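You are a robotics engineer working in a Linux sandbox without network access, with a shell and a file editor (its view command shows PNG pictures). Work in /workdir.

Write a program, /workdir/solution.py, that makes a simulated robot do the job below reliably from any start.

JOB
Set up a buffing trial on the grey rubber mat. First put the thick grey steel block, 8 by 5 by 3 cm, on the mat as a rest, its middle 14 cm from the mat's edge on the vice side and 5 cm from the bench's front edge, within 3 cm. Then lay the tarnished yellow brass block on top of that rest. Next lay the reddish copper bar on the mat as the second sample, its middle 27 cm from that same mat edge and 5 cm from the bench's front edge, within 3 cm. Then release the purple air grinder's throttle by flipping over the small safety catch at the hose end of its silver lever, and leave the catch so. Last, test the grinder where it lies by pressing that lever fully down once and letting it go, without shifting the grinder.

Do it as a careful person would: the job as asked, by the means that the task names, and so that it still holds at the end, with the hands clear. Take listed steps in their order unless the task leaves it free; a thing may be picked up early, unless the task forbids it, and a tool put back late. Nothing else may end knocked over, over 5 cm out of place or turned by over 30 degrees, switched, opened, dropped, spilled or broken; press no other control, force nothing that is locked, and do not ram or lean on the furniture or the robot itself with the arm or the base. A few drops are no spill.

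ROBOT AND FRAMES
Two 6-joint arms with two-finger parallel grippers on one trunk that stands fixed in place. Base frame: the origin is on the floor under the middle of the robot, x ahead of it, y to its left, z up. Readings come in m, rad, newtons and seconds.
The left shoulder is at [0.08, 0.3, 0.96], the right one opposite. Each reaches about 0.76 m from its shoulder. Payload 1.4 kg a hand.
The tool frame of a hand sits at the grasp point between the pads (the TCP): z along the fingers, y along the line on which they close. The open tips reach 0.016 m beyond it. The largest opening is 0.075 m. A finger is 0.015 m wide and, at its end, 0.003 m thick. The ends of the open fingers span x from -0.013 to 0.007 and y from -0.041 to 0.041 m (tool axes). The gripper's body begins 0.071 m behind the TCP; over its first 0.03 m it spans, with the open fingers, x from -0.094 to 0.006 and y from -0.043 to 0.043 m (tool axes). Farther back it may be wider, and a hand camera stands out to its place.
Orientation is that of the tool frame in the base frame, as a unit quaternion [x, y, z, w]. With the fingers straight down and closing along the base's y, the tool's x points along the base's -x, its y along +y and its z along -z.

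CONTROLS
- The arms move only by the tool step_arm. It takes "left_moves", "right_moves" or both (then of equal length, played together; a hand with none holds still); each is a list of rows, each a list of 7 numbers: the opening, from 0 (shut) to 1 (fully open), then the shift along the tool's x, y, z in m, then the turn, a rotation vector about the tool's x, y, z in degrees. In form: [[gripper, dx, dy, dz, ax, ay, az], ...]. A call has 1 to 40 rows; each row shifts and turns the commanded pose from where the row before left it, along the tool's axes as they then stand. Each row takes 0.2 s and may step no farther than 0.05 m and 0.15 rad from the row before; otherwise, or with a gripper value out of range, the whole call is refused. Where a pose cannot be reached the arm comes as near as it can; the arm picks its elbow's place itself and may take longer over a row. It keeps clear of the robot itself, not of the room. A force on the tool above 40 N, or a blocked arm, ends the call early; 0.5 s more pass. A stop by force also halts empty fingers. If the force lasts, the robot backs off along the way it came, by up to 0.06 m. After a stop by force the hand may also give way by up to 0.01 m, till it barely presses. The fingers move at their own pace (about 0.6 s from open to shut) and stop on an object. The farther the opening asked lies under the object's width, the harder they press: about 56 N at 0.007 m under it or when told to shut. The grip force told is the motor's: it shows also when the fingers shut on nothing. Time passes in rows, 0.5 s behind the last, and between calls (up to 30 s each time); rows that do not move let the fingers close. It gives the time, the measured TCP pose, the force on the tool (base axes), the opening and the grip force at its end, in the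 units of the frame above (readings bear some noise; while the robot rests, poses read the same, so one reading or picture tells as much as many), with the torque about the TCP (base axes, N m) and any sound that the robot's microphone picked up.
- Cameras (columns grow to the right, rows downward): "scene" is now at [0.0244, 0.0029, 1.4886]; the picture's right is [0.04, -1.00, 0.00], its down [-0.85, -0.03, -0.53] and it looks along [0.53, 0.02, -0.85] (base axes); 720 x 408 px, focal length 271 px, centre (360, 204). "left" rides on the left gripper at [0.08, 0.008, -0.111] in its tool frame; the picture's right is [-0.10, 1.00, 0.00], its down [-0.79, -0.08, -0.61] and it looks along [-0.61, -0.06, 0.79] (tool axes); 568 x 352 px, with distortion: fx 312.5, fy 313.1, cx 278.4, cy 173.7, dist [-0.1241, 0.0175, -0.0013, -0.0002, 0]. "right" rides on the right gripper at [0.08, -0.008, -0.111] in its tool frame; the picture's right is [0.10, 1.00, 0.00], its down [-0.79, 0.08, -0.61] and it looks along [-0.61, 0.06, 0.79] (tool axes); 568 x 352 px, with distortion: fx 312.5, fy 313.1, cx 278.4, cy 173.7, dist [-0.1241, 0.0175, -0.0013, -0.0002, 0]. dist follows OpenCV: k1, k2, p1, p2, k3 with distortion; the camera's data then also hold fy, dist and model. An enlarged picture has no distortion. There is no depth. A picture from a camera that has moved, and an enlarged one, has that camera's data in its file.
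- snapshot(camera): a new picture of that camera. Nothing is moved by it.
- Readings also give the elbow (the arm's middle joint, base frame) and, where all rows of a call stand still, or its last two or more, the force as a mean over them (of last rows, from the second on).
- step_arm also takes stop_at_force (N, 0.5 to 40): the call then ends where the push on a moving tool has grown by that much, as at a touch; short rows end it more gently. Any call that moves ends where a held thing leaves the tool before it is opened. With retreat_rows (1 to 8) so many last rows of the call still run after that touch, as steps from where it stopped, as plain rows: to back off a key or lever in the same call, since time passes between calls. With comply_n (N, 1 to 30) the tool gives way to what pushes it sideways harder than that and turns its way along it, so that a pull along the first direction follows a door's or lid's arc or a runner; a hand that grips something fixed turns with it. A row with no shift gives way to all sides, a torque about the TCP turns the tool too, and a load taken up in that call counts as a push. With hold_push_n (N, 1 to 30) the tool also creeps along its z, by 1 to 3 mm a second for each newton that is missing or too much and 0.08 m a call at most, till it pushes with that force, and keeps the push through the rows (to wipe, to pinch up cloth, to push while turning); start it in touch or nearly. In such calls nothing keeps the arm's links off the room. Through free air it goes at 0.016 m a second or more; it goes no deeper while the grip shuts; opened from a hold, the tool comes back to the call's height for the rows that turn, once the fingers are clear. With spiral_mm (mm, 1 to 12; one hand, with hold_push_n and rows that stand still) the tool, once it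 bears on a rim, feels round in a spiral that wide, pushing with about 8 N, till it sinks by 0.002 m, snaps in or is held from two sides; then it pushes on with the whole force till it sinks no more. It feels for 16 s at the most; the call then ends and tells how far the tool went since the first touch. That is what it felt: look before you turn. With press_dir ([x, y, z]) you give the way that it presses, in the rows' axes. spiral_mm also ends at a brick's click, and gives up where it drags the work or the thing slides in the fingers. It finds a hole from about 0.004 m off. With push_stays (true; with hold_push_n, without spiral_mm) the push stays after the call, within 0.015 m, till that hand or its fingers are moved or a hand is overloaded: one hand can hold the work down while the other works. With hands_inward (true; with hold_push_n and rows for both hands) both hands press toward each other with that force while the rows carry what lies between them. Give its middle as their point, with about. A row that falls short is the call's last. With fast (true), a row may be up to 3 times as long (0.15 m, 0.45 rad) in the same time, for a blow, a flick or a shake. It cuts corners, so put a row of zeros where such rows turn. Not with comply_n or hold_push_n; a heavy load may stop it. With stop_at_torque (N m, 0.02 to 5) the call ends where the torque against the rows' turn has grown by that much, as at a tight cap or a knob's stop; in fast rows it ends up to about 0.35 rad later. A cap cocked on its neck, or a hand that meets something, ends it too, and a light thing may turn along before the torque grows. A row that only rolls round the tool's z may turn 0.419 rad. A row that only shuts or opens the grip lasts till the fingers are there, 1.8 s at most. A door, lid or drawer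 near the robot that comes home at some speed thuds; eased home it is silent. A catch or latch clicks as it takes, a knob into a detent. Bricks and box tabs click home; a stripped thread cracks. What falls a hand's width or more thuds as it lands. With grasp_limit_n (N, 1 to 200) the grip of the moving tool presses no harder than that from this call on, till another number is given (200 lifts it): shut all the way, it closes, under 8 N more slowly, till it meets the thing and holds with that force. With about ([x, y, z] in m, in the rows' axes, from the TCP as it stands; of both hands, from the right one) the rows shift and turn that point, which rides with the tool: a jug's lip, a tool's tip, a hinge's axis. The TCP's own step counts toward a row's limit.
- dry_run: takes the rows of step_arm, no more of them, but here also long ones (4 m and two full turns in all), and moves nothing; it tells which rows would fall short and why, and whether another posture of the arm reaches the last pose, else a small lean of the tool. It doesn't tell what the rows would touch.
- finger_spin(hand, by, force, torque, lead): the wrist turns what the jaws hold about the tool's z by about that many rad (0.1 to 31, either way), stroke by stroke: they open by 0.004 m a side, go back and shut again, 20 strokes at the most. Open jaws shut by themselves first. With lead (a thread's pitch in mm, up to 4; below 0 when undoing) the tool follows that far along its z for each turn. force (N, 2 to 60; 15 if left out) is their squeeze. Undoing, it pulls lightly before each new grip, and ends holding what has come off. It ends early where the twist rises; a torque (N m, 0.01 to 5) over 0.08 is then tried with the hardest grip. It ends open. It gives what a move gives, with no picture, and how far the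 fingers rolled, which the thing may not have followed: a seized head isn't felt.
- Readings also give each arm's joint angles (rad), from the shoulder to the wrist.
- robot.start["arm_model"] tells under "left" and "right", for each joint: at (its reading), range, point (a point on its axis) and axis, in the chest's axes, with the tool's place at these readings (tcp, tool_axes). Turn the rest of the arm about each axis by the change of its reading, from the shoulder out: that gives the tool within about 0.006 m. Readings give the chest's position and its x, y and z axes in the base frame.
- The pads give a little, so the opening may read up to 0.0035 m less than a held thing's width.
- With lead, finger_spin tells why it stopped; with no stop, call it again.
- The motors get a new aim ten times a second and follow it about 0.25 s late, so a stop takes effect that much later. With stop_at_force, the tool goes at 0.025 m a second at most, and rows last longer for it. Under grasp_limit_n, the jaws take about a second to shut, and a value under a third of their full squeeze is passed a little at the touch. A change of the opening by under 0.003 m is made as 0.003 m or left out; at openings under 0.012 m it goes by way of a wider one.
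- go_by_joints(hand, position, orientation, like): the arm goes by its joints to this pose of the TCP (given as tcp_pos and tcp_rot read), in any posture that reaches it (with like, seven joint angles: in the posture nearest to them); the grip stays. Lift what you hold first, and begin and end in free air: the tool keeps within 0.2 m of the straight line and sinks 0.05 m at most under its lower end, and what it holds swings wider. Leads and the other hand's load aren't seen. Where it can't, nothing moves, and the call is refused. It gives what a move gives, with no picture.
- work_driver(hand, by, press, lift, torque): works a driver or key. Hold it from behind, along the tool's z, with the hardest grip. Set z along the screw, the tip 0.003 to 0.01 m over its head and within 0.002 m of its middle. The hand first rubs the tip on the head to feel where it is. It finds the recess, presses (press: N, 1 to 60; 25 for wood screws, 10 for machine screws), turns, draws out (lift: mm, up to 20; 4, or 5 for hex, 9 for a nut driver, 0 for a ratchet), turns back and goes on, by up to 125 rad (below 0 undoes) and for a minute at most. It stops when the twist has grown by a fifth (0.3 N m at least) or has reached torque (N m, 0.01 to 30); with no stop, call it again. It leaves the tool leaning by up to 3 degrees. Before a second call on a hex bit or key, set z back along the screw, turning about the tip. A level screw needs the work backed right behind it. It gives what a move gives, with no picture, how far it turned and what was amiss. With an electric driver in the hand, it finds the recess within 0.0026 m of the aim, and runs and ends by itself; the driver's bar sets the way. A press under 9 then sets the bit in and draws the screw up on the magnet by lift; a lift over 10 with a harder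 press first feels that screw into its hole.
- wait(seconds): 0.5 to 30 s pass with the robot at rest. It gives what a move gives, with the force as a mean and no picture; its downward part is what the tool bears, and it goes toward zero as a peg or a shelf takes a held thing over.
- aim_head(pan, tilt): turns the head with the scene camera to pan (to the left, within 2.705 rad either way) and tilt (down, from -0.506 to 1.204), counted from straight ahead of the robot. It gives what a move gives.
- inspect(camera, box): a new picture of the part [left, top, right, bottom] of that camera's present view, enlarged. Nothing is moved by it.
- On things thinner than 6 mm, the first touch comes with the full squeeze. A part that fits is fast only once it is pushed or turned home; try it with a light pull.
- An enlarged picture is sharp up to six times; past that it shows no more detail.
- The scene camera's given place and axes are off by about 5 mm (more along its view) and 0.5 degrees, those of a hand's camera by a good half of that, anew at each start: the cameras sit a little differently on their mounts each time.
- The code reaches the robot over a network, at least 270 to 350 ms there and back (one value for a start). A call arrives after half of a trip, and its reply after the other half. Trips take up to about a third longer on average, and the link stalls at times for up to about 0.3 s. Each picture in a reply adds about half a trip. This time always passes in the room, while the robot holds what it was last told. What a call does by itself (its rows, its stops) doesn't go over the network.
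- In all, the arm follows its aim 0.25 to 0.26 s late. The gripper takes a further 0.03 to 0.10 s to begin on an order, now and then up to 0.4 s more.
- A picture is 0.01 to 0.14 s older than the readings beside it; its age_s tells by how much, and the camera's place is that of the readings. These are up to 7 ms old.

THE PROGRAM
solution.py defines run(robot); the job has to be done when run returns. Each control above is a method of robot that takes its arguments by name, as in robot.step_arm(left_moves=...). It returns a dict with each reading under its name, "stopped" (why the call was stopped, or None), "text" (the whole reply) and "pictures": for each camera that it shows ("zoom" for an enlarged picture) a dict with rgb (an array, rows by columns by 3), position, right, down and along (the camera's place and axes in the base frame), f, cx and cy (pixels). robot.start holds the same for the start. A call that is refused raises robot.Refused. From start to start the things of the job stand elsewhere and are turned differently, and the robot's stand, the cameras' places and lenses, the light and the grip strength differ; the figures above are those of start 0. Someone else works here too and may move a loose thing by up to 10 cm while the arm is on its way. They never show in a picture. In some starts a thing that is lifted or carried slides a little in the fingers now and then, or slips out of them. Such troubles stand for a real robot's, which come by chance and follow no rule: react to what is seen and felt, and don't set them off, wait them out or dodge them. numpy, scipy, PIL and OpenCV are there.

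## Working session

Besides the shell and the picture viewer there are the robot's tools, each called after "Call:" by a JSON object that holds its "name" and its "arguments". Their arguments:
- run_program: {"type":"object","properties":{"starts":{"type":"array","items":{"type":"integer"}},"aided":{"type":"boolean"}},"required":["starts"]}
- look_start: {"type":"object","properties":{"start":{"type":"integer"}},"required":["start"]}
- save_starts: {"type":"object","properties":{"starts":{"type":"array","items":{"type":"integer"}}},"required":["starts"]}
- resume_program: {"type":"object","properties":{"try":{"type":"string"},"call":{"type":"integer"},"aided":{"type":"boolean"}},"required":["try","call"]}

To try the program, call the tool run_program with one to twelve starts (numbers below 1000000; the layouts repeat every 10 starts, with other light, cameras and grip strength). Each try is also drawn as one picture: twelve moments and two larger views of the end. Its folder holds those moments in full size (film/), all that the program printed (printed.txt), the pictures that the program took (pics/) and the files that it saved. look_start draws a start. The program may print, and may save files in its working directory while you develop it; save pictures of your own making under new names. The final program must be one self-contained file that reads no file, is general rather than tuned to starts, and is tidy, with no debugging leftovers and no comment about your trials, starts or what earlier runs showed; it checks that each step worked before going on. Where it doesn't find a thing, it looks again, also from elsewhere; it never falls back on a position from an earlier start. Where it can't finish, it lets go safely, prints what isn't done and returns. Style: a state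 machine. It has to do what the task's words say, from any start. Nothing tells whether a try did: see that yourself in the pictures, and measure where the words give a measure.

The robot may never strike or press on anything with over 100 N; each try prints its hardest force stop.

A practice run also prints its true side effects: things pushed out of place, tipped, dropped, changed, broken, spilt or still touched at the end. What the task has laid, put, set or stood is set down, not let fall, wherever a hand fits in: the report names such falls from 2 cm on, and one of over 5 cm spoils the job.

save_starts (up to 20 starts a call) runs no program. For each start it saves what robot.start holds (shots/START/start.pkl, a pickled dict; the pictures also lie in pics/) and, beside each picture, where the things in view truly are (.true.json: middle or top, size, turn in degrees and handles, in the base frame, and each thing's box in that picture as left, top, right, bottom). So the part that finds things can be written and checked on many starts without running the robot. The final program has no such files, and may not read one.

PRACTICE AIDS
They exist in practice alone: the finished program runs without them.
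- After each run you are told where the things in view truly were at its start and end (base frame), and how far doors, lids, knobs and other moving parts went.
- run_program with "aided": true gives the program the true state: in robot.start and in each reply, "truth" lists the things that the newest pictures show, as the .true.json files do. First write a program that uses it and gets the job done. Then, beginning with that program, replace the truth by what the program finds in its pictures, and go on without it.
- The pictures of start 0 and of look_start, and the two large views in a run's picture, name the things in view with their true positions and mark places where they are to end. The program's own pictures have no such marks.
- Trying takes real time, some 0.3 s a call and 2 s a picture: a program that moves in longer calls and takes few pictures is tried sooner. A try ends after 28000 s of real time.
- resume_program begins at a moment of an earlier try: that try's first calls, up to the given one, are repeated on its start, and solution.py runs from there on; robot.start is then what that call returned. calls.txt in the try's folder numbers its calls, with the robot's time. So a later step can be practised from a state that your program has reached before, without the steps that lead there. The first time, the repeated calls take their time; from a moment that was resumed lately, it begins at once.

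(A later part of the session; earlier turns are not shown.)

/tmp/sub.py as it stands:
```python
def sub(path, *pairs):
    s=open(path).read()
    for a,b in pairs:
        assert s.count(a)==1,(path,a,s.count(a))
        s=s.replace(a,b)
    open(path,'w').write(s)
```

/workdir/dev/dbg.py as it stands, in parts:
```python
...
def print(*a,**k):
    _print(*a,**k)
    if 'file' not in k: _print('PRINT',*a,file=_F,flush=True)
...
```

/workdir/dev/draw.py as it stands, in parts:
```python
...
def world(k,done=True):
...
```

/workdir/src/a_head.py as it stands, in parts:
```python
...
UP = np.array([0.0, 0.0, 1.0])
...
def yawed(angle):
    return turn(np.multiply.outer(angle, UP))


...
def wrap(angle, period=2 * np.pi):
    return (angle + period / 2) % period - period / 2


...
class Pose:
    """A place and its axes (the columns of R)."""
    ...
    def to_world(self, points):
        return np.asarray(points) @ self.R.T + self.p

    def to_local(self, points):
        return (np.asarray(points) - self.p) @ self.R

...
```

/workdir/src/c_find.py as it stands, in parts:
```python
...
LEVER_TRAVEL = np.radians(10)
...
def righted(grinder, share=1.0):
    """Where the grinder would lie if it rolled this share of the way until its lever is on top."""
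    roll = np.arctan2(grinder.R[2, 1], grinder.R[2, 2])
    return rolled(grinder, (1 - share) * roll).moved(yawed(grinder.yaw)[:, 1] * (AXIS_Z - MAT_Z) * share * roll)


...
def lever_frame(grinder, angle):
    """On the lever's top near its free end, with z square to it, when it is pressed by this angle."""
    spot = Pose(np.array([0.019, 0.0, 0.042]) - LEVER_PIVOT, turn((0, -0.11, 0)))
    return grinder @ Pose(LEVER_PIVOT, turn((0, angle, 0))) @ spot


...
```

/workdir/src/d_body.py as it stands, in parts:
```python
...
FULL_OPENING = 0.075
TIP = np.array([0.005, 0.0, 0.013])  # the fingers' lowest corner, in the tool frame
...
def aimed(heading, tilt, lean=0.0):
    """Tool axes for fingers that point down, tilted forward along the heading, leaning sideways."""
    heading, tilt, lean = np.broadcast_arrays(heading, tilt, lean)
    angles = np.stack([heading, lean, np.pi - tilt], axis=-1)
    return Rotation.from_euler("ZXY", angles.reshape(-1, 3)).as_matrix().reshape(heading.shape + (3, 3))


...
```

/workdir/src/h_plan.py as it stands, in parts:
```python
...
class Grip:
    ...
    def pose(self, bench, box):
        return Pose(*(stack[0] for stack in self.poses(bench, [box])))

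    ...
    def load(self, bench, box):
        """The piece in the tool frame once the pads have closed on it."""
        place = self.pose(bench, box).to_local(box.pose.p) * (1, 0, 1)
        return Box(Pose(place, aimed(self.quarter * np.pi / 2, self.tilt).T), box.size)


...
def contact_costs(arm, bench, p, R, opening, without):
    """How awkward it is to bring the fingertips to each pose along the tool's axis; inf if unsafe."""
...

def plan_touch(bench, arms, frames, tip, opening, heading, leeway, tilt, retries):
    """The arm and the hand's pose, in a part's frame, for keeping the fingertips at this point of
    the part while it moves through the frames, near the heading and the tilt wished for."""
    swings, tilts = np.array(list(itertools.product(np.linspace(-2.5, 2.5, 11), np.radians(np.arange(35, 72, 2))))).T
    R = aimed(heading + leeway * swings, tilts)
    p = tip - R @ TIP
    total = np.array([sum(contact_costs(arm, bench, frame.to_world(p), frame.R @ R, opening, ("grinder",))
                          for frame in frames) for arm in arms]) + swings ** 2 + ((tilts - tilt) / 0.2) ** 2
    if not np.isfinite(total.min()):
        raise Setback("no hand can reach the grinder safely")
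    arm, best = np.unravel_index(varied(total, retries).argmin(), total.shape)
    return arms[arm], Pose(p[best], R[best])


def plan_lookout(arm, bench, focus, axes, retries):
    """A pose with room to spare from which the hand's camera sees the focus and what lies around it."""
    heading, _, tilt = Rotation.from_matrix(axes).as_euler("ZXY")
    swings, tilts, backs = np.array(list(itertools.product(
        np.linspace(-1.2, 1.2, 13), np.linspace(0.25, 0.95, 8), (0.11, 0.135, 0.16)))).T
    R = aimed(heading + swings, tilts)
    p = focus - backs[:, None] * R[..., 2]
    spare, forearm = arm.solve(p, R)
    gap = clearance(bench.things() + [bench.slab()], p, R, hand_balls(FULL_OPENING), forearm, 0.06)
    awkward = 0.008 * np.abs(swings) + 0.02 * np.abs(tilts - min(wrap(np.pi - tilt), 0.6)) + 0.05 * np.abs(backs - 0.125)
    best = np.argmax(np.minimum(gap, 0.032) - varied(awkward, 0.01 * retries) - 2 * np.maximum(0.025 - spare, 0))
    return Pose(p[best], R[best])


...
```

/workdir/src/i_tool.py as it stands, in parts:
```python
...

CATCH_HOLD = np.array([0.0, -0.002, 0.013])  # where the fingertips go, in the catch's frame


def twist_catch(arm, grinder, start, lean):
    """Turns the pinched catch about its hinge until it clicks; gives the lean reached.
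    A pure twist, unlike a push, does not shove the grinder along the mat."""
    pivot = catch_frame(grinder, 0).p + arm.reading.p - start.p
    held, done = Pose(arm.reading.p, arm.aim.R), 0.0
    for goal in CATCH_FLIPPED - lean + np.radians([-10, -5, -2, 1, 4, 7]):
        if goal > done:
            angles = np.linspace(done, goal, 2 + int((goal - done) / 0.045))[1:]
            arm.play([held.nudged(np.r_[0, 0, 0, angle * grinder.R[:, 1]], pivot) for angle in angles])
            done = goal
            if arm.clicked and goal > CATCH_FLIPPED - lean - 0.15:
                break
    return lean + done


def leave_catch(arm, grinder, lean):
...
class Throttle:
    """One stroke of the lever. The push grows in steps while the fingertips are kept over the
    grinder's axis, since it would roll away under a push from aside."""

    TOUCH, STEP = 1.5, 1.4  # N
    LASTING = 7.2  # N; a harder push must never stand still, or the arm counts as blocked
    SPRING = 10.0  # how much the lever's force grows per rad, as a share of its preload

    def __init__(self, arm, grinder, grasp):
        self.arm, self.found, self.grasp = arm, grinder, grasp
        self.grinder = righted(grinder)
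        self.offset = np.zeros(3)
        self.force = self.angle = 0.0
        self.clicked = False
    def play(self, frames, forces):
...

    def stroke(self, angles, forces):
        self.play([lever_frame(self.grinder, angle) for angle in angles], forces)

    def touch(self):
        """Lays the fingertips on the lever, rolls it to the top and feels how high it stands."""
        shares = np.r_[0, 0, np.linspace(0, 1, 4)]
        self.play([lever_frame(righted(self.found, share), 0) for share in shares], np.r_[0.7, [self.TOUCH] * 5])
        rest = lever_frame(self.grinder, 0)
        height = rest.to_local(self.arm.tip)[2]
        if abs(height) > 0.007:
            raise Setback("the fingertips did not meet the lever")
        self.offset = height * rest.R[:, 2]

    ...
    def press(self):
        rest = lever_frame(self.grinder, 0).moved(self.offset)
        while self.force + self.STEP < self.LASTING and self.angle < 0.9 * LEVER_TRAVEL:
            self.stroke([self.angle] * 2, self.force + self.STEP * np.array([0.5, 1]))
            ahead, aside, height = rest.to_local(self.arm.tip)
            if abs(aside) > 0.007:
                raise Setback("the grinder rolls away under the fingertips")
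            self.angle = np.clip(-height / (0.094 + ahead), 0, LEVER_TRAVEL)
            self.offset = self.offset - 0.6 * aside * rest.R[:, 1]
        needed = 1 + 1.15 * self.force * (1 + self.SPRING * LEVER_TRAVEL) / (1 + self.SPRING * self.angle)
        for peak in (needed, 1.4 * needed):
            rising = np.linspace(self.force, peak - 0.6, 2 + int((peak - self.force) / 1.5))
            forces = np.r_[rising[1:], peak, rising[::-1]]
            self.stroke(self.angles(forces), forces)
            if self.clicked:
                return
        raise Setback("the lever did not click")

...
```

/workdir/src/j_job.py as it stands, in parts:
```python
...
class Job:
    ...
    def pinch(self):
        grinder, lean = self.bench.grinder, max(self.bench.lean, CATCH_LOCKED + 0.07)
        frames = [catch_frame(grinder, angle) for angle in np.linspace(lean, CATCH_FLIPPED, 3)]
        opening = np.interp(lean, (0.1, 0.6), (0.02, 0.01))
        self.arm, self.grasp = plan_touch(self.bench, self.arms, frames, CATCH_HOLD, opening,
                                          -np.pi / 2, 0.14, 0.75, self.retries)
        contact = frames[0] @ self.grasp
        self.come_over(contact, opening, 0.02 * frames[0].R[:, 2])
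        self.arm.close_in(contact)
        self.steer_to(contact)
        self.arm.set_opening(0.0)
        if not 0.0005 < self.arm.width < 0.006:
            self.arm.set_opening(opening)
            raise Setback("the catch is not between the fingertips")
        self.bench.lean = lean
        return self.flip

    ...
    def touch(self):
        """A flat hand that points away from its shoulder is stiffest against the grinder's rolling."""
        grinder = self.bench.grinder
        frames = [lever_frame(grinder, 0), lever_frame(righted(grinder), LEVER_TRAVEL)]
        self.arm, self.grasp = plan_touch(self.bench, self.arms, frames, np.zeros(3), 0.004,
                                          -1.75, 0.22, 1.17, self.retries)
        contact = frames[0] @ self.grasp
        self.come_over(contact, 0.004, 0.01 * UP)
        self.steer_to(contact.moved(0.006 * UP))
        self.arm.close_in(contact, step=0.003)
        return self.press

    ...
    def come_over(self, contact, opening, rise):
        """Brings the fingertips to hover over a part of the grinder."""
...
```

```bash
cd /workdir && cat src/f_bench.py src/g_sight.py
```

```text
# ---------------------------------------------------------------- the bench and the head camera

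GOALS = {"steel": (0.05, -0.14), "copper": (0.05, -0.27)}


@dataclass
class Bench:
    """What has been seen, all in the head camera's reckoning."""
    mat: Pose
    edge: Pose
    vice: Pose
    grey: np.ndarray
    overview: View
    grinder: Pose = None
    lean: float = None
    pieces: dict = field(default_factory=dict)

    def level(self, points, margin=0.0):
        """The height of what lies flat under these points: bench, mat or the vice's plate."""
        on_mat, on_plate = self.mat.to_local(points), self.vice.to_local(points)
        return np.select([(on_mat[..., 0] > -margin) & (on_mat[..., 1] < margin),
                          (on_plate[..., 0] < 0.185 + margin) & (np.abs(on_plate[..., 1]) < 0.104 + margin)],
                         [MAT_Z, BENCH_Z + 0.005], BENCH_Z)

    def support(self, name, box):
        """The height at which a piece rests here; with one end propped up, at its middle."""
        steel = self.pieces.get("steel")
        if name != "steel" and steel and (np.abs(steel.pose.to_local(box.pose.p)) < steel.size / 2)[:2].all():
            return steel.top
        middle = float(self.level(box.pose.p))
        return (middle + max(middle, self.level(box.corners(), -0.003).max())) / 2

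    def goal(self, name):
        if name == "brass":
            return self.pieces["steel"].pose.p
        return self.edge.to_world((*GOALS[name], 0))

    def miss(self, name):
        return np.linalg.norm((self.pieces[name].pose.p - self.goal(name))[:2])

    def in_place(self, name):
        if name not in self.pieces or (name == "brass" and "steel" not in self.pieces):
            return False
        level = self.pieces["steel"].top if name == "brass" else MAT_Z
        return abs(self.pieces[name].bottom - level) < 0.005 and self.miss(name) < (0.014 if name == "brass" else 0.02)

    def stacked(self, name):
        return name in self.pieces and self.pieces[name].bottom > MAT_Z + 0.01

    def missing(self):
        return [name for name in SIZES if name not in self.pieces] + ["grinder"] * (not self.grinder or self.lean is None)

    def things(self, without=()):
        boxes = [box for name, box in self.pieces.items() if name not in without]
        if self.grinder and "grinder" not in without:
            boxes += grinder_boxes(self.grinder)
        return boxes + ([] if "vice" in without else vice_boxes(self.vice))

    def slab(self):
        return span_box(self.edge, (0, 1), (-1.2, 1.2), (-0.2, MAT_Z - BENCH_Z))

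    def clutter(self):
        """The back of the bench, where other work stands."""
        return span_box(self.edge, (0.24, 1), (-1.2, 1.2), (0, 0.3))

    def in_sight(self, points, eye, without):
        sights = np.linspace(points, eye, 60)[1:]
        return np.all([box.distance(sights).min(axis=0) > 0 for box in self.things(without)], axis=0)

    def grinder_support(self, view):
        """How firmly the picture shows the grinder at its known place, and which share of it is in view."""
        eye = self.grinder.to_local(view.pose.p)
        lines = np.concatenate([grinder_outline(eye)[0], lever_outline(eye)[0]])
        lines, weights = split(self.grinder.to_world(lines), np.ones(len(lines)), 0.015)
        clear = self.in_sight(lines.mean(axis=1), view.pose.p, ("grinder",))
        if not clear.any():
            return 0.0, 0.0
        firm, seen = edge_support(view, lines[clear], weights[clear])
        return firm, seen * clear.mean()

    def landmarks(self, eye, without=()):
        """The edges that a camera at eye should see, and their weights."""
        plate = tuple(part[:2] for part in vice_outline(None))
        groups = [("mat", self.mat, mat_outline), ("vice", self.vice, lambda _: split(*plate))]
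        if self.grinder:
            groups += [("grinder", self.grinder, outline) for outline in (grinder_outline, lever_outline)]
        for name, box in self.pieces.items():
            groups.append((name, box.pose, Box(flat_pose(0, 0, 0, 0), box.size).edges))
        all_lines, all_weights = [], []
        for name, pose, outline in groups:
            if name not in without:
                lines, weights = outline(pose.to_local(eye))
                lines = pose.to_world(lines)
                clear = self.in_sight(lines.mean(axis=1), eye, (name, *without))
                all_lines += list(lines[clear])
                all_weights += list(weights[clear])
        return np.array(all_lines).reshape(-1, 2, 3), np.array(all_weights)

    def grey_in(self, view):
        """The mat's grey in another camera, from how its colours differ from the head camera's."""
        points = level_grid(self.edge, np.arange(0.01, 0.24, 0.008), np.arange(-0.34, 0.2, 0.008))
        here, there = view.project(points), self.overview.project(points)
        both = view.shows(here) & self.overview.shows(there)
        if both.sum() < 30:
            return self.grey
        cast = sample(view.tones, here[both]) - sample(self.overview.tones, there[both])
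        return self.grey + np.clip(np.median(cast, axis=0)[1:], -0.12, 0.12)

    def settled(self, view, name, box):
        """The box slid along its line of sight until it rests on what is under it."""
        for _ in range(2):
            ray = box.pose.p - view.pose.p
            box = Box(box.pose.moved(ray * (self.support(name, box) - box.bottom) / ray[2]), box.size)
        return box

    def candidates(self, view, name, size, centre, radius, grey):
        """Places where the piece may lie in this picture, the likeliest first, with their fit."""
        poses = top_candidates(view, name, size, BENCH_Z + 0.004, centre, radius, grey, 7)
        if name != "steel" and "steel" in self.pieces:
            steel = self.pieces["steel"]
            poses += top_candidates(view, name, size, steel.top, steel.pose.p, 0.04, grey, 2)
        found = []
        for pose in poses:
            box, fit = fit_piece(view, name, self.settled(view, name, Box(pose, size)), grey)
            free = all(other.distance(box.pose.p) > 0.005 for other in self.things((name, "steel")))
            if free and self.edge.to_local(box.pose.p)[0] > 0:
                found.append((box, fit))
        return sorted(found, key=lambda entry: -entry[1])

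    def note_grinder(self, view, rough, grey):
        self.grinder, lean = fit_grinder(view, rough, grey)
        self.lean = self.lean if lean is None else lean

    def note_missing(self, view, centre):
        """Takes what is missing from a hand's picture, if it shows there."""
        grey = self.grey_in(view)
        for name in self.missing():
            if name == "grinder":
                rough = find_sleeve(view, self.edge, grey)
                if rough:
                    self.note_grinder(view, rough, grey)
                continue
            found = [entry for size in resting_sizes(name) for entry in self.candidates(view, name, size, centre, 0.16, grey)]
            box, fit = max(found, key=lambda entry: entry[1], default=(None, 0.0))
            if fit > 0.72:
                self.pieces[name] = box


class Head:
    """Surveys the bench with the head camera."""

    PANS = (0.0, -0.25, 0.25, -0.6, 0.6)

    def __init__(self, robot):
        self.robot = robot
        self.wide = None

    def zoom(self, points):
        pixels, shape = self.wide.project(points), self.wide.shape
        half = shape / 2 * np.clip((np.ptp(pixels, axis=0) / shape).max(), 1 / 6, 1)
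        middle = np.clip((pixels.min(axis=0) + pixels.max(axis=0)) / 2, half, shape - half)
        box = [int(side) for side in (*(middle - half), *(middle + half))]
        return View(self.robot.inspect(camera="scene", box=box)["pictures"]["zoom"])

    def overview(self, corner):
        return self.zoom(corner.to_world([(-0.03, -0.37, 0), (-0.03, 0.4, 0), (0.32, 0, 0)]))

    def find_bench(self, skip=0):
        for pan in np.roll(self.PANS, -skip).tolist():
            self.robot.aim_head(pan=pan, tilt=0.85)
            self.wide = View(self.robot.snapshot(camera="scene")["pictures"]["scene"])
            mat = find_mat_corner(self.wide)
            if not mat:
                continue
            view = self.overview(mat)
            mat, firm, _ = fit_flat(view, mat, mat_outline, (7, 3, 2))
            edge = find_bench_frame(view, mat)
            if firm < 0.6 or not edge:
                continue
            patch = level_grid(mat, np.arange(0.02, 0.25, 0.01), np.arange(-0.3, -0.02, 0.01))
            grey = np.median(sample(view.tones, view.project(patch)), axis=(0, 1))[1:]
            vice = find_vice(view, edge, grey)
            if vice:
                close = self.zoom(vice.to_world([(-0.06, 0.06, 0.15), (0, -0.11, 0), (0.19, 0, 0.12)]))
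                vice = fit_flat(close, vice, vice_outline, (8, 4, 2), (0.005, 0.005, 1e-5, 0.015))[0]
                return Bench(mat, edge, vice, grey, view)
        raise Setback("the mat and the vice were not found")

    def confirm(self, bench, name, box):
        """A close look at where a piece is thought to be."""
        view = self.zoom(box.corners())
        for other, cover in bench.pieces.items():
            if other != name and cover.top > box.top + 0.005:
                view.hide(cover.corners())
        box, _ = fit_piece(view, name, box, bench.grey, (12, 6, 3))
        return fit_piece(view, name, bench.settled(view, name, box), bench.grey, (4, 3, 2))

    def find_piece(self, bench, name):
        """A poorer fit will do at the place where the piece was last seen or laid."""
        best = known = self.confirm(bench, name, bench.pieces[name]) if name in bench.pieces else (None, 0.0)
        for size in resting_sizes(name):
            if best[1] > 0.75:
                break
            found = bench.candidates(bench.overview, name, size, bench.edge.to_world((0.12, -0.03, 0)), 0.36, bench.grey)
            for box, fit in found[:3]:
                if fit > 0.4 and best[1] < 0.8:
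                    best = max(best, self.confirm(bench, name, box), key=lambda entry: entry[1])
        return best[0] if best[1] > 0.68 else known[0] if known[1] > 0.45 else None

    def survey(self, bench):
        """Looks for the loose things anew; those not seen are struck off."""
        bench.overview = self.overview(bench.mat)
        bench.grinder, rough = None, find_sleeve(bench.overview, bench.edge, bench.grey)
        if rough:
            bench.note_grinder(self.zoom(rough.to_world([(-0.2, 0, 0), (0.1, 0, 0)])), rough, bench.grey)
        for name in sorted(SIZES, key=lambda name: not bench.stacked(name)):
            box = self.find_piece(bench, name)
            bench.pieces.pop(name, None)
            if box:
                bench.pieces[name] = box

# ---------------------------------------------------------------- the hand cameras

def finger_outline(opening):
    """The fingers' edges near their tips, in the tool frame."""
    lines = []
    for side in (-1, 1):
        inner = side * opening / 2
        lines += [[(0.006, inner + side * 0.0032, 0.011), (0.006, inner + side * 0.007, -0.015)],
                  [(-0.037, inner, -0.024), (-0.0055, inner, 0.011)]][::side]
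    return np.array(lines)


def hand_picture(arm):
    """A picture from the hand and its camera's pose in the tool frame."""
    arm.rest()
    height, width = np.shape(arm.robot.start["pictures"][arm.side]["rgb"])[:2]
    view = View(arm.robot.inspect(camera=arm.side, box=[0, 0, width, height])["pictures"]["zoom"])
    return view, arm.reading.inverse() @ view.pose


def calibrate_mount(arm):
    """Finds where the camera sits on the hand, from the dark open fingers before a lighter ground."""
    view, camera = hand_picture(arm)
    lines = finger_outline(arm.width)
    points = np.linspace(lines[:, 0], lines[:, 1], 10, axis=1)
    ends = view.project(lines, camera)
    normals = unit(ends[:, 1] - ends[:, 0])[:, ::-1] * (-1, 1)
    others = ends.mean(axis=1)[[1, 0, 3, 2]]
    normals *= np.sign(((ends.mean(axis=1) - others) * normals).sum(axis=1))[:, None]
    ticks = np.arange(-0.009, 0.0091, 0.0006)
    mounts = np.array(list(itertools.product(ticks, ticks, ticks)))
    pixels = view.project(points - mounts[:, None, None], camera)
    light = view.tones[..., 0]
    step = sample(light, pixels + 1.5 * normals[:, None]) - sample(light, pixels - 1.5 * normals[:, None])
    score = np.tanh(step / 0.4).mean(axis=(1, 2)) - 0.004 * ((mounts / 0.003) ** 2).sum(axis=1)
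    if score.max() < 0.3:
        return False
    arm.mount = fit_edges(view, lines, np.ones(4), camera.moved, np.full(3, 0.003), mounts[score.argmax()], (2, 2))
    return True


def hand_view(arm):
    """The hand's picture at the pose now believed, with the hand itself masked out."""
    view, camera = hand_picture(arm)
    view.pose = arm.pose @ camera.moved(arm.mount)
    for side in (-1, 1):
        for upper, lower in zip(FINGER, FINGER[1:]):
            view.hide(arm.pose.to_world([(x, side * (arm.width / 2 + out), z) for z, far, thick in (upper, lower)
                                         for x in (0.006, far) for out in (0, thick)]))
    view.hide(arm.pose.to_world(list(itertools.product((-0.094, 0.008), (-0.06, 0.06), (-0.052, -0.1)))))
    return view


def likely_shifts(view, lines, weights, reach=50, count=4):
    """The shifts in the picture that lay these lines best on its edges."""
    ends = view.project(lines)
    score = np.zeros((2 * reach + 1,) * 2, np.float32)
    for (a, b), weight in zip(ends, weights):
        length = np.linalg.norm(b - a)
        points = np.linspace(a, b, int(np.clip(length / 5, 2, 30)))
        points = points[view.shows(points, -reach / 2)]
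        if len(points) > 1:
            normal = np.float32((b - a)[::-1] * (-1, 1) / length)
            slope = view.slopes[0] * normal[0] + view.slopes[1] * normal[1]
            slope *= 1 - view.hidden[..., None]
            patches = [cv2.getRectSubPix(slope, score.shape, tuple(point.tolist())) for point in points]
            firm = firmness(np.mean(patches, axis=0) * 0.6)
            score += weight * np.sqrt(len(points)) * ndimage.maximum_filter(firm, 5)
    score = cv2.GaussianBlur(score, (0, 0), 2)
    shifts = []
    for _ in range(count):
        row, column = np.unravel_index(score.argmax(), score.shape)
        shifts.append(np.array([column - reach, row - reach]))
        score[max(row - 8, 0):row + 9, max(column - 8, 0):column + 9] = 0
    return shifts


def match_hand(arm, view, bench, focus, without=()):
    """Lays the known edges on the hand's picture and so corrects the hand's pose and the view's."""
    lines, weights = bench.landmarks(view.pose.p, without)
    ahead = (view.pose.to_local(lines)[..., 2] > 0.04).all(axis=1)
    lines, weights = lines[ahead], weights[ahead]
    weights = weights / (1 + (np.linalg.norm(lines.mean(axis=1) - focus, axis=1) / 0.25) ** 2)
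    tcp, depth = arm.pose.p, view.pose.to_local(focus)[2]

    def camera_at(step):
        return view.pose.nudged(step, tcp)

    def attempt(shift, reaches):
        start = np.r_[-view.pose.R[:, :2] @ shift * depth / view.f, 0, 0, 0]
        step = fit_edges(view, lines, weights, camera_at, spread, start, reaches)
        firm, _ = edge_support(view, lines, weights, camera_at(step))
        return firm - 0.004 * ((step / spread) ** 2).sum(), step

    spread = np.repeat((0.004, 0.008) if arm.matched else (0.01, 0.04), 3)
    shifts = [np.zeros(2)] + likely_shifts(view, lines, weights)
    fit, step = max((attempt(shift, reaches) for shift in shifts for reaches in ((12, 8, 5, 3, 2), (5, 3, 2))),
                    key=lambda entry: entry[0])
    if fit < (0.55 if arm.matched else 0.62):
        return False
    arm.error = np.r_[arm.error[:3] + step[:3], turn_vector(turn(step[3:]) @ turn(arm.error[3:]))]
    arm.matched = True
    view.pose = camera_at(step)
    return True


def refind_piece(view, bench, name):
    """The piece where the hand's matched picture shows it; None if it is not near its known place."""
    known, grey = bench.pieces[name], bench.grey_in(view)
    best = fit_piece(view, name, known, grey, (4, 3, 2), spread=(0.004, 0.004, 1e-5, 0.06))
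    if best[1] < 0.7:
        best = max([best] + bench.candidates(view, name, known.size, known.pose.p, 0.06, grey), key=lambda entry: entry[1])
    if best[1] < 0.6:
        return None
    found = best[0].pose
    return Box(Pose(found.p, yawed(known.pose.yaw + wrap(found.yaw - known.pose.yaw, np.pi))), known.size)


def refind_load(arm, view, load):
    """The held piece in the tool frame, after it may have slid or swung between the pads."""
    camera = arm.pose.inverse() @ view.pose
    lines, weights = load.edges(camera.p)

    def motion(state):
        return np.array([state[0], state[1], state[2], 0, state[3], 0])
    fits = []
    for sink, swing in itertools.product((0.0, 0.005, 0.01), (0.0, -0.2, 0.2)):
        start = np.r_[arm.pose.R.T @ (-sink * UP), swing]
        state = fit_edges(view, lines, weights, lambda state: camera.nudged(-motion(state), load.pose.p),
                          np.array([0.005, 0.001, 0.005, 0.1]), start, (12, 7, 4, 2))
        box = Box(load.pose.nudged(motion(state), load.pose.p), load.size)
        fits.append((edge_support(view, *box.edges(camera.p), camera)[0] - 0.2 * abs(state[3]), box))
    firm, box = max(fits, key=lambda entry: entry[0])
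    return box if firm > 0.6 else load
```

```bash
cd /workdir && sed -n '72,101p;229,280p' src/h_plan.py; cat dev/py.sh; python - <<'E'
import pickle,numpy as np
s=pickle.load(open('shots/5/start.pkl','rb'))
m=s['arm_model']['left']; print(np.round(m['range'],2).tolist(), np.round(m['at'],2))
E
ls runs/031_start5 runs/031_start5/film; grep -n "" runs/031_start5/calls.txt | awk '$0 ~ /5(0[5-9]|1[0-4])\./' | cut -c1-140 | head
```

```text
def varied(costs, amount):
    """The costs with some chance mixed in, so that a retry takes another way."""
    return costs + amount * CHANCE.random(np.shape(costs))


def standing_off(pose, distance=STANDOFF):
    return pose.moved(-distance * pose.R[:, 2])


def reach_costs(spare):
    return np.where(spare > 0.008, (np.maximum(0.04 - spare, 0) / 0.016) ** 2, np.inf)


def contact_costs(arm, bench, p, R, opening, without):
    """How awkward it is to bring the fingertips to each pose along the tool's axis; inf if unsafe."""
    spare = np.minimum.reduce([arm.solve(at, R)[0] for at in (p, p + LIFT * UP, p - STANDOFF * R[..., 2])])
    costs = reach_costs(spare)
    ok = np.isfinite(costs)
    if ok.any():
        p, R, balls = p[ok], R[ok], hand_balls(opening)
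        gap = clearance([bench.slab()] + bench.things(), p, R, balls[balls[:, 2] < -0.06])
        for back in (0.0, STANDOFF / 2, STANDOFF):
            at = p - back * R[..., 2]
            gap = np.minimum(gap, clearance(bench.things(without), at, R, balls, arm.solve(at, R)[1], 0.02))
        behind = clearance([bench.clutter()], p, R, balls)
        costs[ok] += np.where(gap < 0.002, np.inf, (np.maximum(0.02 - gap, 0) / 0.006) ** 2 + (np.minimum(behind, 0) / 0.015) ** 2)
    return costs



def plan_route(arm, bench, goal, load=None, without=()):
    """Poses that lead clear of everything to the goal; a load stays low and over the bench."""
    start = arm.pose
    balls = hand_balls(arm.width if load else max(arm.width, arm.opening))
    if load:
        balls = np.vstack([balls, box_balls(load)])
    things = bench.things(without) + [bench.slab()]

    def gaps(p, R):
        spare, forearm = arm.solve(p, R)
        gap = clearance(things, p, R, balls, forearm, 0.02 if arm.matched else 0.06)
        gap = np.minimum(gap, clearance([bench.clutter()], p, R, balls) + 0.04)
        off = load is not None and bench.edge.to_local(p)[:, 0] < 0.025
        return np.where((spare < 0) | off, -1.0, gap)

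    first, last = (Rotation.from_matrix(pose.R).as_euler("ZXY") for pose in (start, goal))
    for angles, pose in ((first, start), (last, goal)):
        outward = np.arctan2(*(pose.p - arm.linkage.base)[1::-1])
        angles[0], angles[2] = outward + wrap(angles[0] - outward), wrap(np.pi - angles[2])
    lifts = (0, 0.012, 0.025, 0.04, 0.06, 0.085, 0.12) if load else (0, 0.02, 0.04, 0.065, 0.095, 0.13, 0.17, 0.21)
    backs = (-0.025, 0, 0.025) if load else (-0.05, 0, 0.05, 0.1)
    nodes = [start, goal]
    distance = np.linalg.norm(goal.p - start.p)
    for share in np.linspace(0, 1, 3 + int(distance / 0.05)):
        twists = {0.0, 0.5, 1.0, share}
        for twist, lift, back in itertools.product(twists, lifts, backs):
            heading, lean, tilt = first + twist * (last - first)
            place = start.p + share * (goal.p - start.p) + lift * UP - back * bench.edge.R[:, 0]
            nodes.append(Pose(place, aimed(heading, tilt, lean)))
    p, R = np.array([node.p for node in nodes]), np.array([node.R for node in nodes])
    room = gaps(p, R)
    apart = np.linalg.norm(p[:, None] - p, axis=-1)
    swing = np.arccos(np.clip((np.einsum("aij,bij->ab", R, R) - 1) / 2, -1, 1))
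    height = (p[:, 2] - p[:2, 2].min()) * (25 if load else 0)
    costs = apart * (1 + (height[:, None] + height) / 2) + 0.04 * swing + 0.002
    costs[apart + 0.04 * swing > 0.08] = np.inf

    def eased(places):
        """Near the two ends, no more room is asked for than these have."""
        return (room[:2] + 0.25 * np.linalg.norm(places[:, None] - p[:2], axis=-1)).min(axis=1)

    for wanted in (0.02, 0.013, 0.007, 0.002):
        def passable(a, b):
            places, axes = between(a, b)
            return (gaps(places, axes) >= np.minimum(wanted, eased(places) - 0.002)).all()
        kept = np.r_[0, 1, 2 + np.flatnonzero(room[2:] >= np.minimum(wanted + 0.002, eased(p[2:])))]
        route = cheapest_route([nodes[k] for k in kept], costs[np.ix_(kept, kept)], passable)
        if route:
            return route
    raise Setback(f"no clear way was found for the {arm.side} hand")

#!/bin/bash
# usage: py.sh script.py [args]
cd /workdir; s=$1; shift
cat src/*.py dev/draw.py $s > /tmp/_run_$$.py; python /tmp/_run_$$.py "$@"
[[-2.58, 3.02], [-1.54, 2.06], [0.0, 0.0], [0.03, 3.05], [-1.54, 1.54], [0.03, 3.11], [-2.06, 2.06]] [-0.63  0.02  0.    1.58  1.53  1.58 -0.63]
runs/031_start5:
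calls.txt
d01_mount.png
d02_mount.png
d03_survey.png
d04_match.png
d05_match.png
d06_load.png
d07_match.png
d08_survey.png
d09_match.png
d10_match.png
d11_load.png
d12_match.png
d13_survey.png
d14_match.png
d15_match.png
d16_load.png
d17_match.png
d18_survey.png
d19_match.png
d20_match.png
d21_load.png
d22_match.png
d23_survey.png
d24_match.png
d25_match.png
d26_load.png
d27_match.png
d28_survey.png
d29_match.png
d30_match.png
d31_load.png
d32_match.png
d33_survey.png
d34_match.png
d35_match.png
d36_match.png
d37_match.png
d38_match.png
d39_match.png
d40_survey.png
d41_match.png
d42_match.png
d43_match.png
d44_match.png
d45_match.png
d46_match.png
d47_match.png
d48_survey.png
film
film.png
log.pkl
log.txt
pics
printed.txt
solution.py

runs/031_start5/film:
00_0s.png
01_28s.png
02_58s.png
03_80s.png
04_110s.png
05_144s.png
06_193s.png
07_241s.png
08_306s.png
09_393s.png
10_492s.png
11_583s.png
225:225 507.9 s step_arm
226:226 508.2 s inspect
227:227 508.7 s inspect
228:228 510.3 s inspect
229:229 510.9 s inspect
230:230 511.6 s inspect
231:231 513.8 s step_arm
```

```bash
cd /workdir && for d in runs/031_start*; do echo $d; grep "^   press\|^   relea" $d/log.txt | sed 's/  */ /g; s/\[ /[/g; s/stopped.*//; s/ c [0-9.]* / /; s/ w[0-9.]* / /; s/press tip//' | cut -c1-90 | head -9; done
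```

```text
runs/031_start3
  [17.1 -2.3 43.7] F1.5 l -0.0 g [-0.2 1. 0. ] roll 1
  [17.7 -1.4 44.3] F2.9 l -0.0 g [-0.4 2. 0. ] roll 0
  [19.1 2.3 40.6] F4.3 l 2.6 g [-0.6 2.9 0. ] roll -4
  [20.8 4.2 33.7] F5.7 l 5.9 g [-0.4 7.1 0. ] roll -12
  [20.8 2.7 27.5] F7.1 l 9.7 g [-0.4 7.1 0. ] roll -12 heard: click, thud
  [17.4 -8.1 42.2] F0.0 l 0.0 g [0.2 -6.1 0. ] roll 17 
  [17.4 -8.1 42.3] F0.0 l -0.0 g [0.2 -6.1 0. ] roll 17
  [18.8 -2.1 45.3] F0.0 l -0.0 g [-0.4 -3.1 0. ] roll 12
runs/031_start31
  [17.5 -2.7 42.6] F1.5 l -0.0 g [-0.2 -4.1 1. ] roll 6
  [17. -1.8 43.1] F2.9 l -0.0 g [-0.2 -4.1 1. ] roll 6
  [17.6 -2.6 42.3] F4.3 l -0.0 g [-0.2 -4.1 1. ] roll 5
  [17.4 -0.4 42.5] F5.7 l -0.0 g [-0.4 -3.1 1. ] roll 4
  [19.3 3. 41. ] F7.1 l 0.7 g [-0.6 -2.2 1. ] roll 1
  [19.2 3.1 39.2] F7.1 l 1.5 g [-0.6 -2.2 1. ] roll 1 heard: click, thud
 relea tip [18.9 3.8 42.1] F0.0 l -0.0 g [-0.6 -2.2 1. ] roll 2
  [18.8 3.8 42. ] F0.0 l -0.0 g [-0.6 -2.2 1. ] roll 2
  [17.4 3.2 60.5] F0.0 l -0.0 g [-0.6 -2.2 1. ] roll 1
runs/031_start32
  [18.5 2.3 44.3] F1.5 l -0.0 g [-0.7 2.9 1. ] roll 5
  [19.1 3. 45.1] F2.9 l -0.0 g [0.2 3.2 1. ] roll 3
  [18.5 1.5 44.8] F4.3 l -0.0 g [-0. 4.1 1. ] roll 3
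  [18.4 -0.9 44.9] F5.7 l 0.0 g [-0.7 2.9 1. ] roll 4
  [19.1 -0.9 42.9] F7.1 l 1.8 g [-0.7 2.9 1. ] roll 4
  [19.6 -5. 40.3] F7.1 l 3.2 g [-0.2 1. 1. ] roll 9 heard: click, thud
 relea tip [17.3 -3.7 44.9] F0.0 l -0.0 g [-0.5 1.9 1. ] roll 9
  [17.3 -3.6 44.6] F0.0 l -0.0 g [-0.5 1.9 1. ] roll 9
  [17.7 -2.3 62.7] F0.0 l -0.0 g [-0.5 1.9 1. ] roll 9
runs/031_start44
  [19.1 1.1 43.7] F1.5 l -0.0 g [-0.8 -1.2 0. ] roll 3
  [19.4 1.7 44.7] F2.9 l -0.0 g [-0.8 -1.2 0. ] roll 3
  [19.6 -0. 44.4] F4.3 l -0.0 g [-0.8 -1.2 0. ] roll 3
  [19. -1.9 44.3] F5.7 l -0.0 g [-0.6 -2.2 0. ] roll 3
  [19.9 -1.3 42.8] F7.1 l 1.4 g [-0.6 -2.2 0. ] roll 3
  [21.2 -1.6 42.7] F7.1 l 1.9 g [-0.6 -2.2 0. ] roll 5 heard: click, thud
 relea tip [20. -0.5 44.8] F0.0 l -0.0 g [-0.6 -2.2 0. ] roll 5
  [20. -0.5 44.9] F0.0 l -0.0 g [-0.6 -2.2 0. ] roll 5
  [20.7 1.1 65.7] F0.0 l -0.0 g [-0.6 -2.2 0. ] roll 5
runs/031_start46
  [20.9 -2.5 41.3] F1.5 l -0.0 g [-1.3 -5.2 1. ] roll 3
  [22.3 -3.6 41. ] F2.9 l -0.0 g [-1.1 -6.2 1. ] roll 6
  [22.7 -3.2 39.4] F4.3 l 1.7 g [-1.1 -6.2 1. ] roll 6
  [24.4 -1.5 33.2] F5.7 l 5.6 g [-1.1 -6.2 1. ] roll 5
  [28.3 -0.6 28.3] F7.1 l 8.7 g [-1.1 -6.2 1. ] roll 6 heard: click
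  [29.4 -2.4 26.8] F7.1 l 9.3 g [-1.8 -8.3 1. ] roll 10 heard: thud
 relea tip [24.1 1.9 42.1] F0.0 l -0.0 g [-1.1 -6.2 1. ] roll 5
  [24. 1.9 41.9] F0.0 l -0.0 g [-1.1 -6.2 1. ] roll 5
  [23.6 2.7 55.7] F0.0 l -0.0 g [-1.1 -6.2 1. ] roll 5
runs/031_start5
  [19.2 -2.8 44.4] F1.5 l -0.0 g [-1. -0.2 1. ] roll -5
  [19.6 -2.6 45. ] F2.9 l -0.0 g [-1. -0.2 1. ] roll -5
  [21.5 -1.1 44.9] F4.3 l -0.0 g [-1. -0.2 1. ] roll -5
  [22.2 -1.1 44.9] F5.7 l 0.0 g [-1. -0.2 1. ] roll -5
  [23.2 0.3 44.5] F7.1 l 0.3 g [-0.2 1. 1. ] roll -6
  [22.3 6.7 18.5] F0.0 l -0.0 g [-0.1 18.2 -1. ] roll -53 heard: click 
  [22.4 6.8 18.6] F0.0 l -0.0 g [-0.1 18.2 -1. ] roll -53
  [18.4 12.6 29.1] F0.0 l -0.0 g [-0.6 21.2 -2. ] roll -60
```

```bash
cd /workdir && cat /tmp/e1.py | head -40; sed -n 1,40p dev/draw.py; grep -n "hold\|inspect" runs/031_start3/calls.txt | awk '{print $1,$2,$4}' | tr '\n' ' ' | grep -o "1[5-9][0-9]:1[5-9][0-9] 3[6-9][0-9.]* [a-z]*" | tr '\n' ';'; sed -n '160,185p' runs/031_start3/calls.txt | tr '\n' ';'
```

```text
def experiment(robot):
    def show(r): say(*[l for l in r['text'].split('\n') if not l.startswith(('right','chest','head'))],sep=' | ')
    show(robot.start)
    for k in range(3):
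        p=robot.snapshot(camera='left')['pictures']['left']; _save(p['rgb'],'h'); say(p['position'],p['along'],p.get('age_s'))
        show(robot.wait(seconds=0.5))
    p=robot.snapshot(camera='scene')['pictures']['scene']; _save(p['rgb'],'s',False)
import pickle, json, time, sys
from PIL import Image
np.set_printoptions(precision=4, suppress=True, linewidth=200)
def draw(view, lines, pose=None, col=(0,255,0), im=None, k=2):
    if im is None: im=cv2.resize(view.rgb,None,fx=k,fy=k,interpolation=cv2.INTER_CUBIC)
    for e in view.project(np.array(lines),pose):
        e=((e+0.5)*k-0.5)*16
        if np.abs(e).max()<1e6: cv2.line(im,tuple(e[0].astype(int)),tuple(e[1].astype(int)),col,1,cv2.LINE_AA,4)
    return im
def sheet(ims,cols,path='/tmp/a.png'):
    w=max(i.shape[1] for i in ims); h=max(i.shape[0] for i in ims)
    M=np.zeros((h*((len(ims)+cols-1)//cols),w*cols,3),np.uint8)
    for k,i in enumerate(ims): M[(k//cols)*h:(k//cols)*h+i.shape[0],(k%cols)*w:(k%cols)*w+i.shape[1]]=i
    Image.fromarray(M).save(path)
NAMES={'steel':'rough steel block','brass':'tarnished brass block','copper':'tarnished copper bar'}
def true_box(truth,name):
    t=[t for t in truth if t['name']==NAMES[name]]
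    if not t: return None
    t=t[0]
    return Box(Pose(np.array(t['centre']),yawed(np.radians(t['yaw']))),np.array(t['size']))
import glob, os
def load_pic(path):
    d=json.load(open(path[:-4]+'.json')); d['rgb']=np.array(Image.open(path).convert('RGB')); return d
def layout(k):
    T={}
    for kk in (k%10,k%10+10):
        for c in ['scene','left','right']:
            for t in json.load(open(f'/workdir/shots/{kk}/pics/000_{c}.true.json'))['things']:
                if 'centre' in t: T.setdefault(t['name'],t)
    return list(T.values())
def stand(k):
    m=[t for t in layout(k) if t['name']=='rubber bench mat'][0]['centre']
    return np.array([m[0]-0.631,m[1]+0.244,0])
class FakeArm:
    pose=Arm.pose
def unflat(b):
    P=lambda q:None if q is None else Pose(*q)
    return Bench(P(b['mat']),P(b['edge']),P(b['vice']),b['grey'],None,P(b['grinder']),None,{n:Box(P(x[0]),x[1]) for n,x in b['pieces'].items()})
def matches(run):
    out=[]
159:159 362.1 inspect;170:170 385.8 inspect;171:171 386.4 inspect;172:172 388.2 inspect;173:173 388.8 inspect;174:174 389.5 inspect;160 363.5 s step_arm;161 368.4 s step_arm;162 369.7 s step_arm;163 370.9 s step_arm;164 372.2 s step_arm;165 373.4 s step_arm;166 375.7 s step_arm;167 377.3 s step_arm;168 379.4 s step_arm;169 385.4 s step_arm;170 385.8 s inspect;171 386.4 s inspect;172 388.2 s inspect;173 388.8 s inspect;174 389.5 s inspect;175 391.7 s step_arm;176 398.7 s step_arm;177 400.1 s wait;178 400.4 s inspect;179 405.6 s step_arm;180 407.9 s step_arm;181 409.8 s step_arm;182 411.1 s wait;183 411.4 s inspect;184 414.6 s step_arm;185 415.9 s wait;
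```

View /workdir/runs/031_start5/d47_match.png

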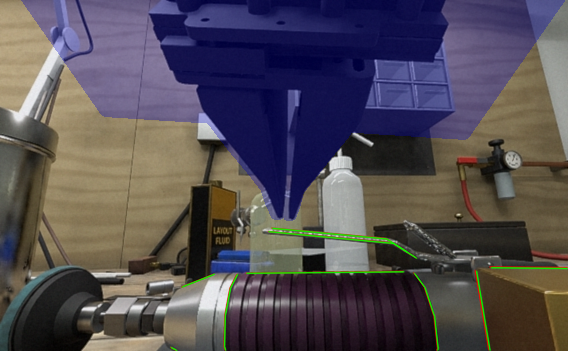

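```bash
cd /workdir && rm -rf /tmp/src_bak2 && cp -r src /tmp/src_bak2 && PYTHONPATH=/tmp python - <<'E'
from sub import sub
sub('src/h_plan.py',
('''def plan_touch(bench, arms, frames, tip, opening, heading, leeway, tilt, retries):
    """The arm and the hand's pose, in a part's frame, for keeping the fingertips at this point of
    the part while it moves through the frames, near the heading and the tilt wished for."""
    swings, tilts = np.array(list(itertools.product(np.linspace(-2.5, 2.5, 11), np.radians(np.arange(35, 72, 2))))).T
    R = aimed(heading + leeway * swings, tilts)
    p = tip - R @ TIP
    total = np.array([sum(contact_costs(arm, bench, frame.to_world(p), frame.R @ R, opening, ("grinder",))
                          for frame in frames) for arm in arms]) + swings ** 2 + ((tilts - tilt) / 0.2) ** 2
''','''def plan_touch(bench, arms, frames, grasps, opening, retries):
    """The arm, and the best of these poses of the hand in the frame of a part that moves through the frames."""
    p, R, costs = grasps
    total = np.array([sum(contact_costs(arm, bench, frame.to_world(p), frame.R @ R, opening, ("grinder",))
                          for frame in frames) for arm in arms]) + costs
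'''))
sub('src/i_tool.py',
('''CATCH_HOLD = np.array([0.0, -0.002, 0.013])  # where the fingertips go, in the catch's frame

''','''CATCH_HOLD = np.array([0.0, -0.002, 0.013])  # where the fingertips go, in the catch's frame
FINGER_BACK = np.array([-0.003, FULL_OPENING / 2 + 0.005, 0.001])  # on an open finger's outer face


def catch_grasps():
    """Places, axes and costs of the poses in which a hand may pinch the catch from the side."""
    swings, tilts = np.array(list(itertools.product(np.linspace(-2.5, 2.5, 11), np.radians(np.arange(35, 72, 2))))).T
    R = aimed(0.14 * swings - np.pi / 2, tilts)
    return CATCH_HOLD - R @ TIP, R, swings ** 2 + ((tilts - 0.75) / 0.2) ** 2


def lever_grasps():
    """The same for a hand on its side whose lower finger lies flat across the lever."""
    swings = np.linspace(-2.5, 2.5, 11)
    R = aimed(0.22 * swings - 1.7, np.radians(81)) @ yawed(-np.pi / 2)
    return -R @ FINGER_BACK, R, swings ** 2

'''),
('''        self.play([lever_frame(righted(self.found, share), 0) for share in shares], np.r_[0.7, [self.TOUCH] * 5])
        rest = lever_frame(self.grinder, 0)
        height = rest.to_local(self.arm.tip)[2]
''','''        rest = lever_frame(self.grinder, 0)
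        self.play([Pose(lever_frame(righted(self.found, share), 0).p, rest.R) for share in shares], np.r_[0.7, [self.TOUCH] * 5])
        height = rest.to_local(self.spot())[2]
'''),
('''    def stroke(self, angles, forces):''','''    def spot(self):
        return self.arm.pose.to_world(FINGER_BACK)

    def stroke(self, angles, forces):'''),
('rest.to_local(self.arm.tip)','rest.to_local(self.spot())'),
('LASTING = 7.2','LASTING = 6.0'),
('''            forces = np.r_[rising[1:], peak, rising[::-1]]
''','''            forces = np.r_[rising[1:], peak, rising[:0:-1], self.force - 1]
'''))
sub('src/j_job.py',
('''plan_touch(self.bench, self.arms, frames, CATCH_HOLD, opening,
                                          -np.pi / 2, 0.14, 0.75, self.retries)''','''plan_touch(self.bench, self.arms, frames, catch_grasps(), opening, self.retries)'''),
('''        frames = [lever_frame(grinder, 0), lever_frame(righted(grinder), LEVER_TRAVEL)]
        self.arm, self.grasp = plan_touch(self.bench, self.arms, frames, np.zeros(3), 0.004,
                                          -1.75, 0.22, 1.17, self.retries)
        contact = frames[0] @ self.grasp
        self.come_over(contact, 0.004, 0.01 * UP)
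''','''        frames = [Pose(lever_frame(grinder, 0).p, lever_frame(righted(grinder), 0).R), lever_frame(righted(grinder), LEVER_TRAVEL)]
        self.arm, self.grasp = plan_touch(self.bench, self.arms, frames, lever_grasps(), FULL_OPENING, self.retries)
        contact = frames[0] @ self.grasp
        self.come_over(contact, FULL_OPENING, 0.015 * UP)
'''))
sub('src/h_plan.py',
('''    heading, _, tilt = Rotation.from_matrix(axes).as_euler("ZXY")
    swings, tilts, backs''','''    heading, tilt = np.arctan2(axes[1, 2], axes[0, 2]), np.arccos(-axes[2, 2])
    swings, tilts, backs'''),
('min(wrap(np.pi - tilt), 0.6)','min(tilt, 0.6)'))
E
sed -n 40,80p dev/draw.py; cat > /tmp/t1.py <<'E'
for k in range(10):
    b,arms=world(k,3)[:2]
    g=b.grinder
    frames = [lever_frame(g, 0), lever_frame(g, LEVER_TRAVEL)]
    p,R,c=lever_grasps()
    print(k,b.edge.to_local(g.p),np.degrees(g.yaw).round())
    for arm in arms:
        print('  ',arm.side,np.round(sum(contact_costs(arm,b,f.to_world(p),f.R@R,FULL_OPENING,('grinder',)) for f in frames),1))
E
dev/py.sh /tmp/t1.py
```

```text
    out=[]
    for tag,m in pickle.load(open(sorted(glob.glob(f'/workdir/runs/*{run}'))[-1]+'/log.pkl','rb')):
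        if tag!='match': continue
        p,R=m['pose']; v=View(dict(rgb=m['rgb'],f=m['f'],cx=m['centre'][0]+.5,cy=m['centre'][1]+.5,position=p,right=R[:,0],down=R[:,1],along=R[:,2])); v.hidden=m['hidden'].astype(np.float32)
        a=FakeArm(); a.reading=Pose(*m['reading']); a.error=m['error']; a.matched=m['matched']; a.side=m['side']; a.mount=m['mount']; a.width=m['width']
        out.append((a,v,unflat(m['bench']),m['focus'],m['without']))
    return out
class FakeRobot: pass
def world(k,done=True):
    rb=FakeRobot(); rb.start=pickle.load(open(f'/workdir/shots/{k}/start.pkl','rb')); o=stand(k)
    arms=[Arm(rb,s) for s in ('left','right')]
    P=lambda x,y,z,a: flat_pose(x+o[0],y+o[1],z,np.radians(a))
    b=Bench(P(.4047,.116,MAT_Z,-1),P(.4,.116,BENCH_Z,0),P(.4,.438,BENCH_Z,0),np.array([-0.05,-0.04]),None,P(.557,.026,AXIS_Z,78),CATCH_LOCKED,{n:true_box(layout(k),n) for n in SIZES})
    if done:
        for n in SIZES:
            for it in range(3):
                b.pieces[n]=plan_move(b,arms,arms,n,0).target
                if b.in_place(n): break
    return b,arms
def mk(r):
    v=View(dict(rgb=r['rgb'],f=r['f'],cx=r['centre'][0]+.5,cy=r['centre'][1]+.5,position=r['pose'][0],right=r['pose'][1][:,0],down=r['pose'][1][:,1],along=r['pose'][1][:,2]))
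    if 'hidden' in r: v.hidden=r['hidden'].astype(np.float32)
    return v
def kept(run): return pickle.load(open(sorted(glob.glob(f'/workdir/runs/*{run}'))[-1]+'/log.pkl','rb'))
def roll_of(g): return round(np.degrees(np.arctan2(g.R[2,1],g.R[2,2])),1)
0 [ 0.157 -0.09   0.029] 78.0
   left [ inf  inf  inf  2.2  0.   0.   0.   0.   0.   0.9 12.7]
   right [ inf  inf  inf  inf  inf  2.3  0.   0.   0.   0.9 12.1]
1 [ 0.157 -0.09   0.029] 78.0
   left [ inf  inf  inf  2.2  0.   0.   0.   0.   0.   0.7 12.5]
   right [ inf  inf  inf  inf  inf  1.1  0.   0.   0.   0.7 11.8]
2 [ 0.157 -0.09   0.029] 78.0
   left [ inf  inf  inf  2.2  0.   0.   0.   0.   0.   0.9 12.3]
   right [ inf  inf  inf  inf  inf  inf  6.1  0.8  0.   0.9 12.1]
3 [ 0.157 -0.09   0.029] 78.0
   left [ inf  inf  inf  2.2  0.   0.   0.   0.   0.   0.7 12.5]
   right [ inf  inf  inf  inf  inf  1.1  0.   0.   0.   0.7 11.8]
4 [ 0.157 -0.09   0.029] 78.0
   left [ inf  inf  inf  2.2  0.   0.   0.   0.   0.   0.9 12.7]
   right [ inf  inf  inf  inf  inf  2.4  0.   0.   0.   0.9 12.1]
5 [ 0.157 -0.09   0.029] 78.0
   left [ inf  inf  inf  2.2  0.   0.   0.   0.   0.   1.6 15.6]
   right [ inf  inf  inf  inf  inf  2.1  0.   0.   0.   1.6 14.9]
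6 [ 0.157 -0.09   0.029] 78.0
   left [ inf  inf  inf  2.2  0.   0.   0.   0.   0.   0.9 12.8]
   right [ inf  inf  inf  inf  inf  1.1  0.   0.   0.   0.9 12.1]
7 [ 0.157 -0.09   0.029] 78.0
   left [ inf  inf  inf  2.2  0.   0.   0.   0.   0.   0.9 12.7]
   right [ inf  inf  inf  inf  inf  2.4  0.   0.   0.   0.9 12.1]
8 [ 0.157 -0.09   0.029] 78.0
   left [ inf  inf  inf  2.2  0.   0.   0.   0.   0.   0.6 12.9]
   right [ inf  inf  inf  inf  inf  inf  6.1  0.8  0.   0.6 12.7]
9 [ 0.157 -0.09   0.029] 78.0
   left [ inf  inf  inf  2.2  0.   0.   0.   0.   0.   1.  14.7]
   right [ inf  inf  inf  inf  inf  1.1  0.   0.   0.   1.  14.1]
```

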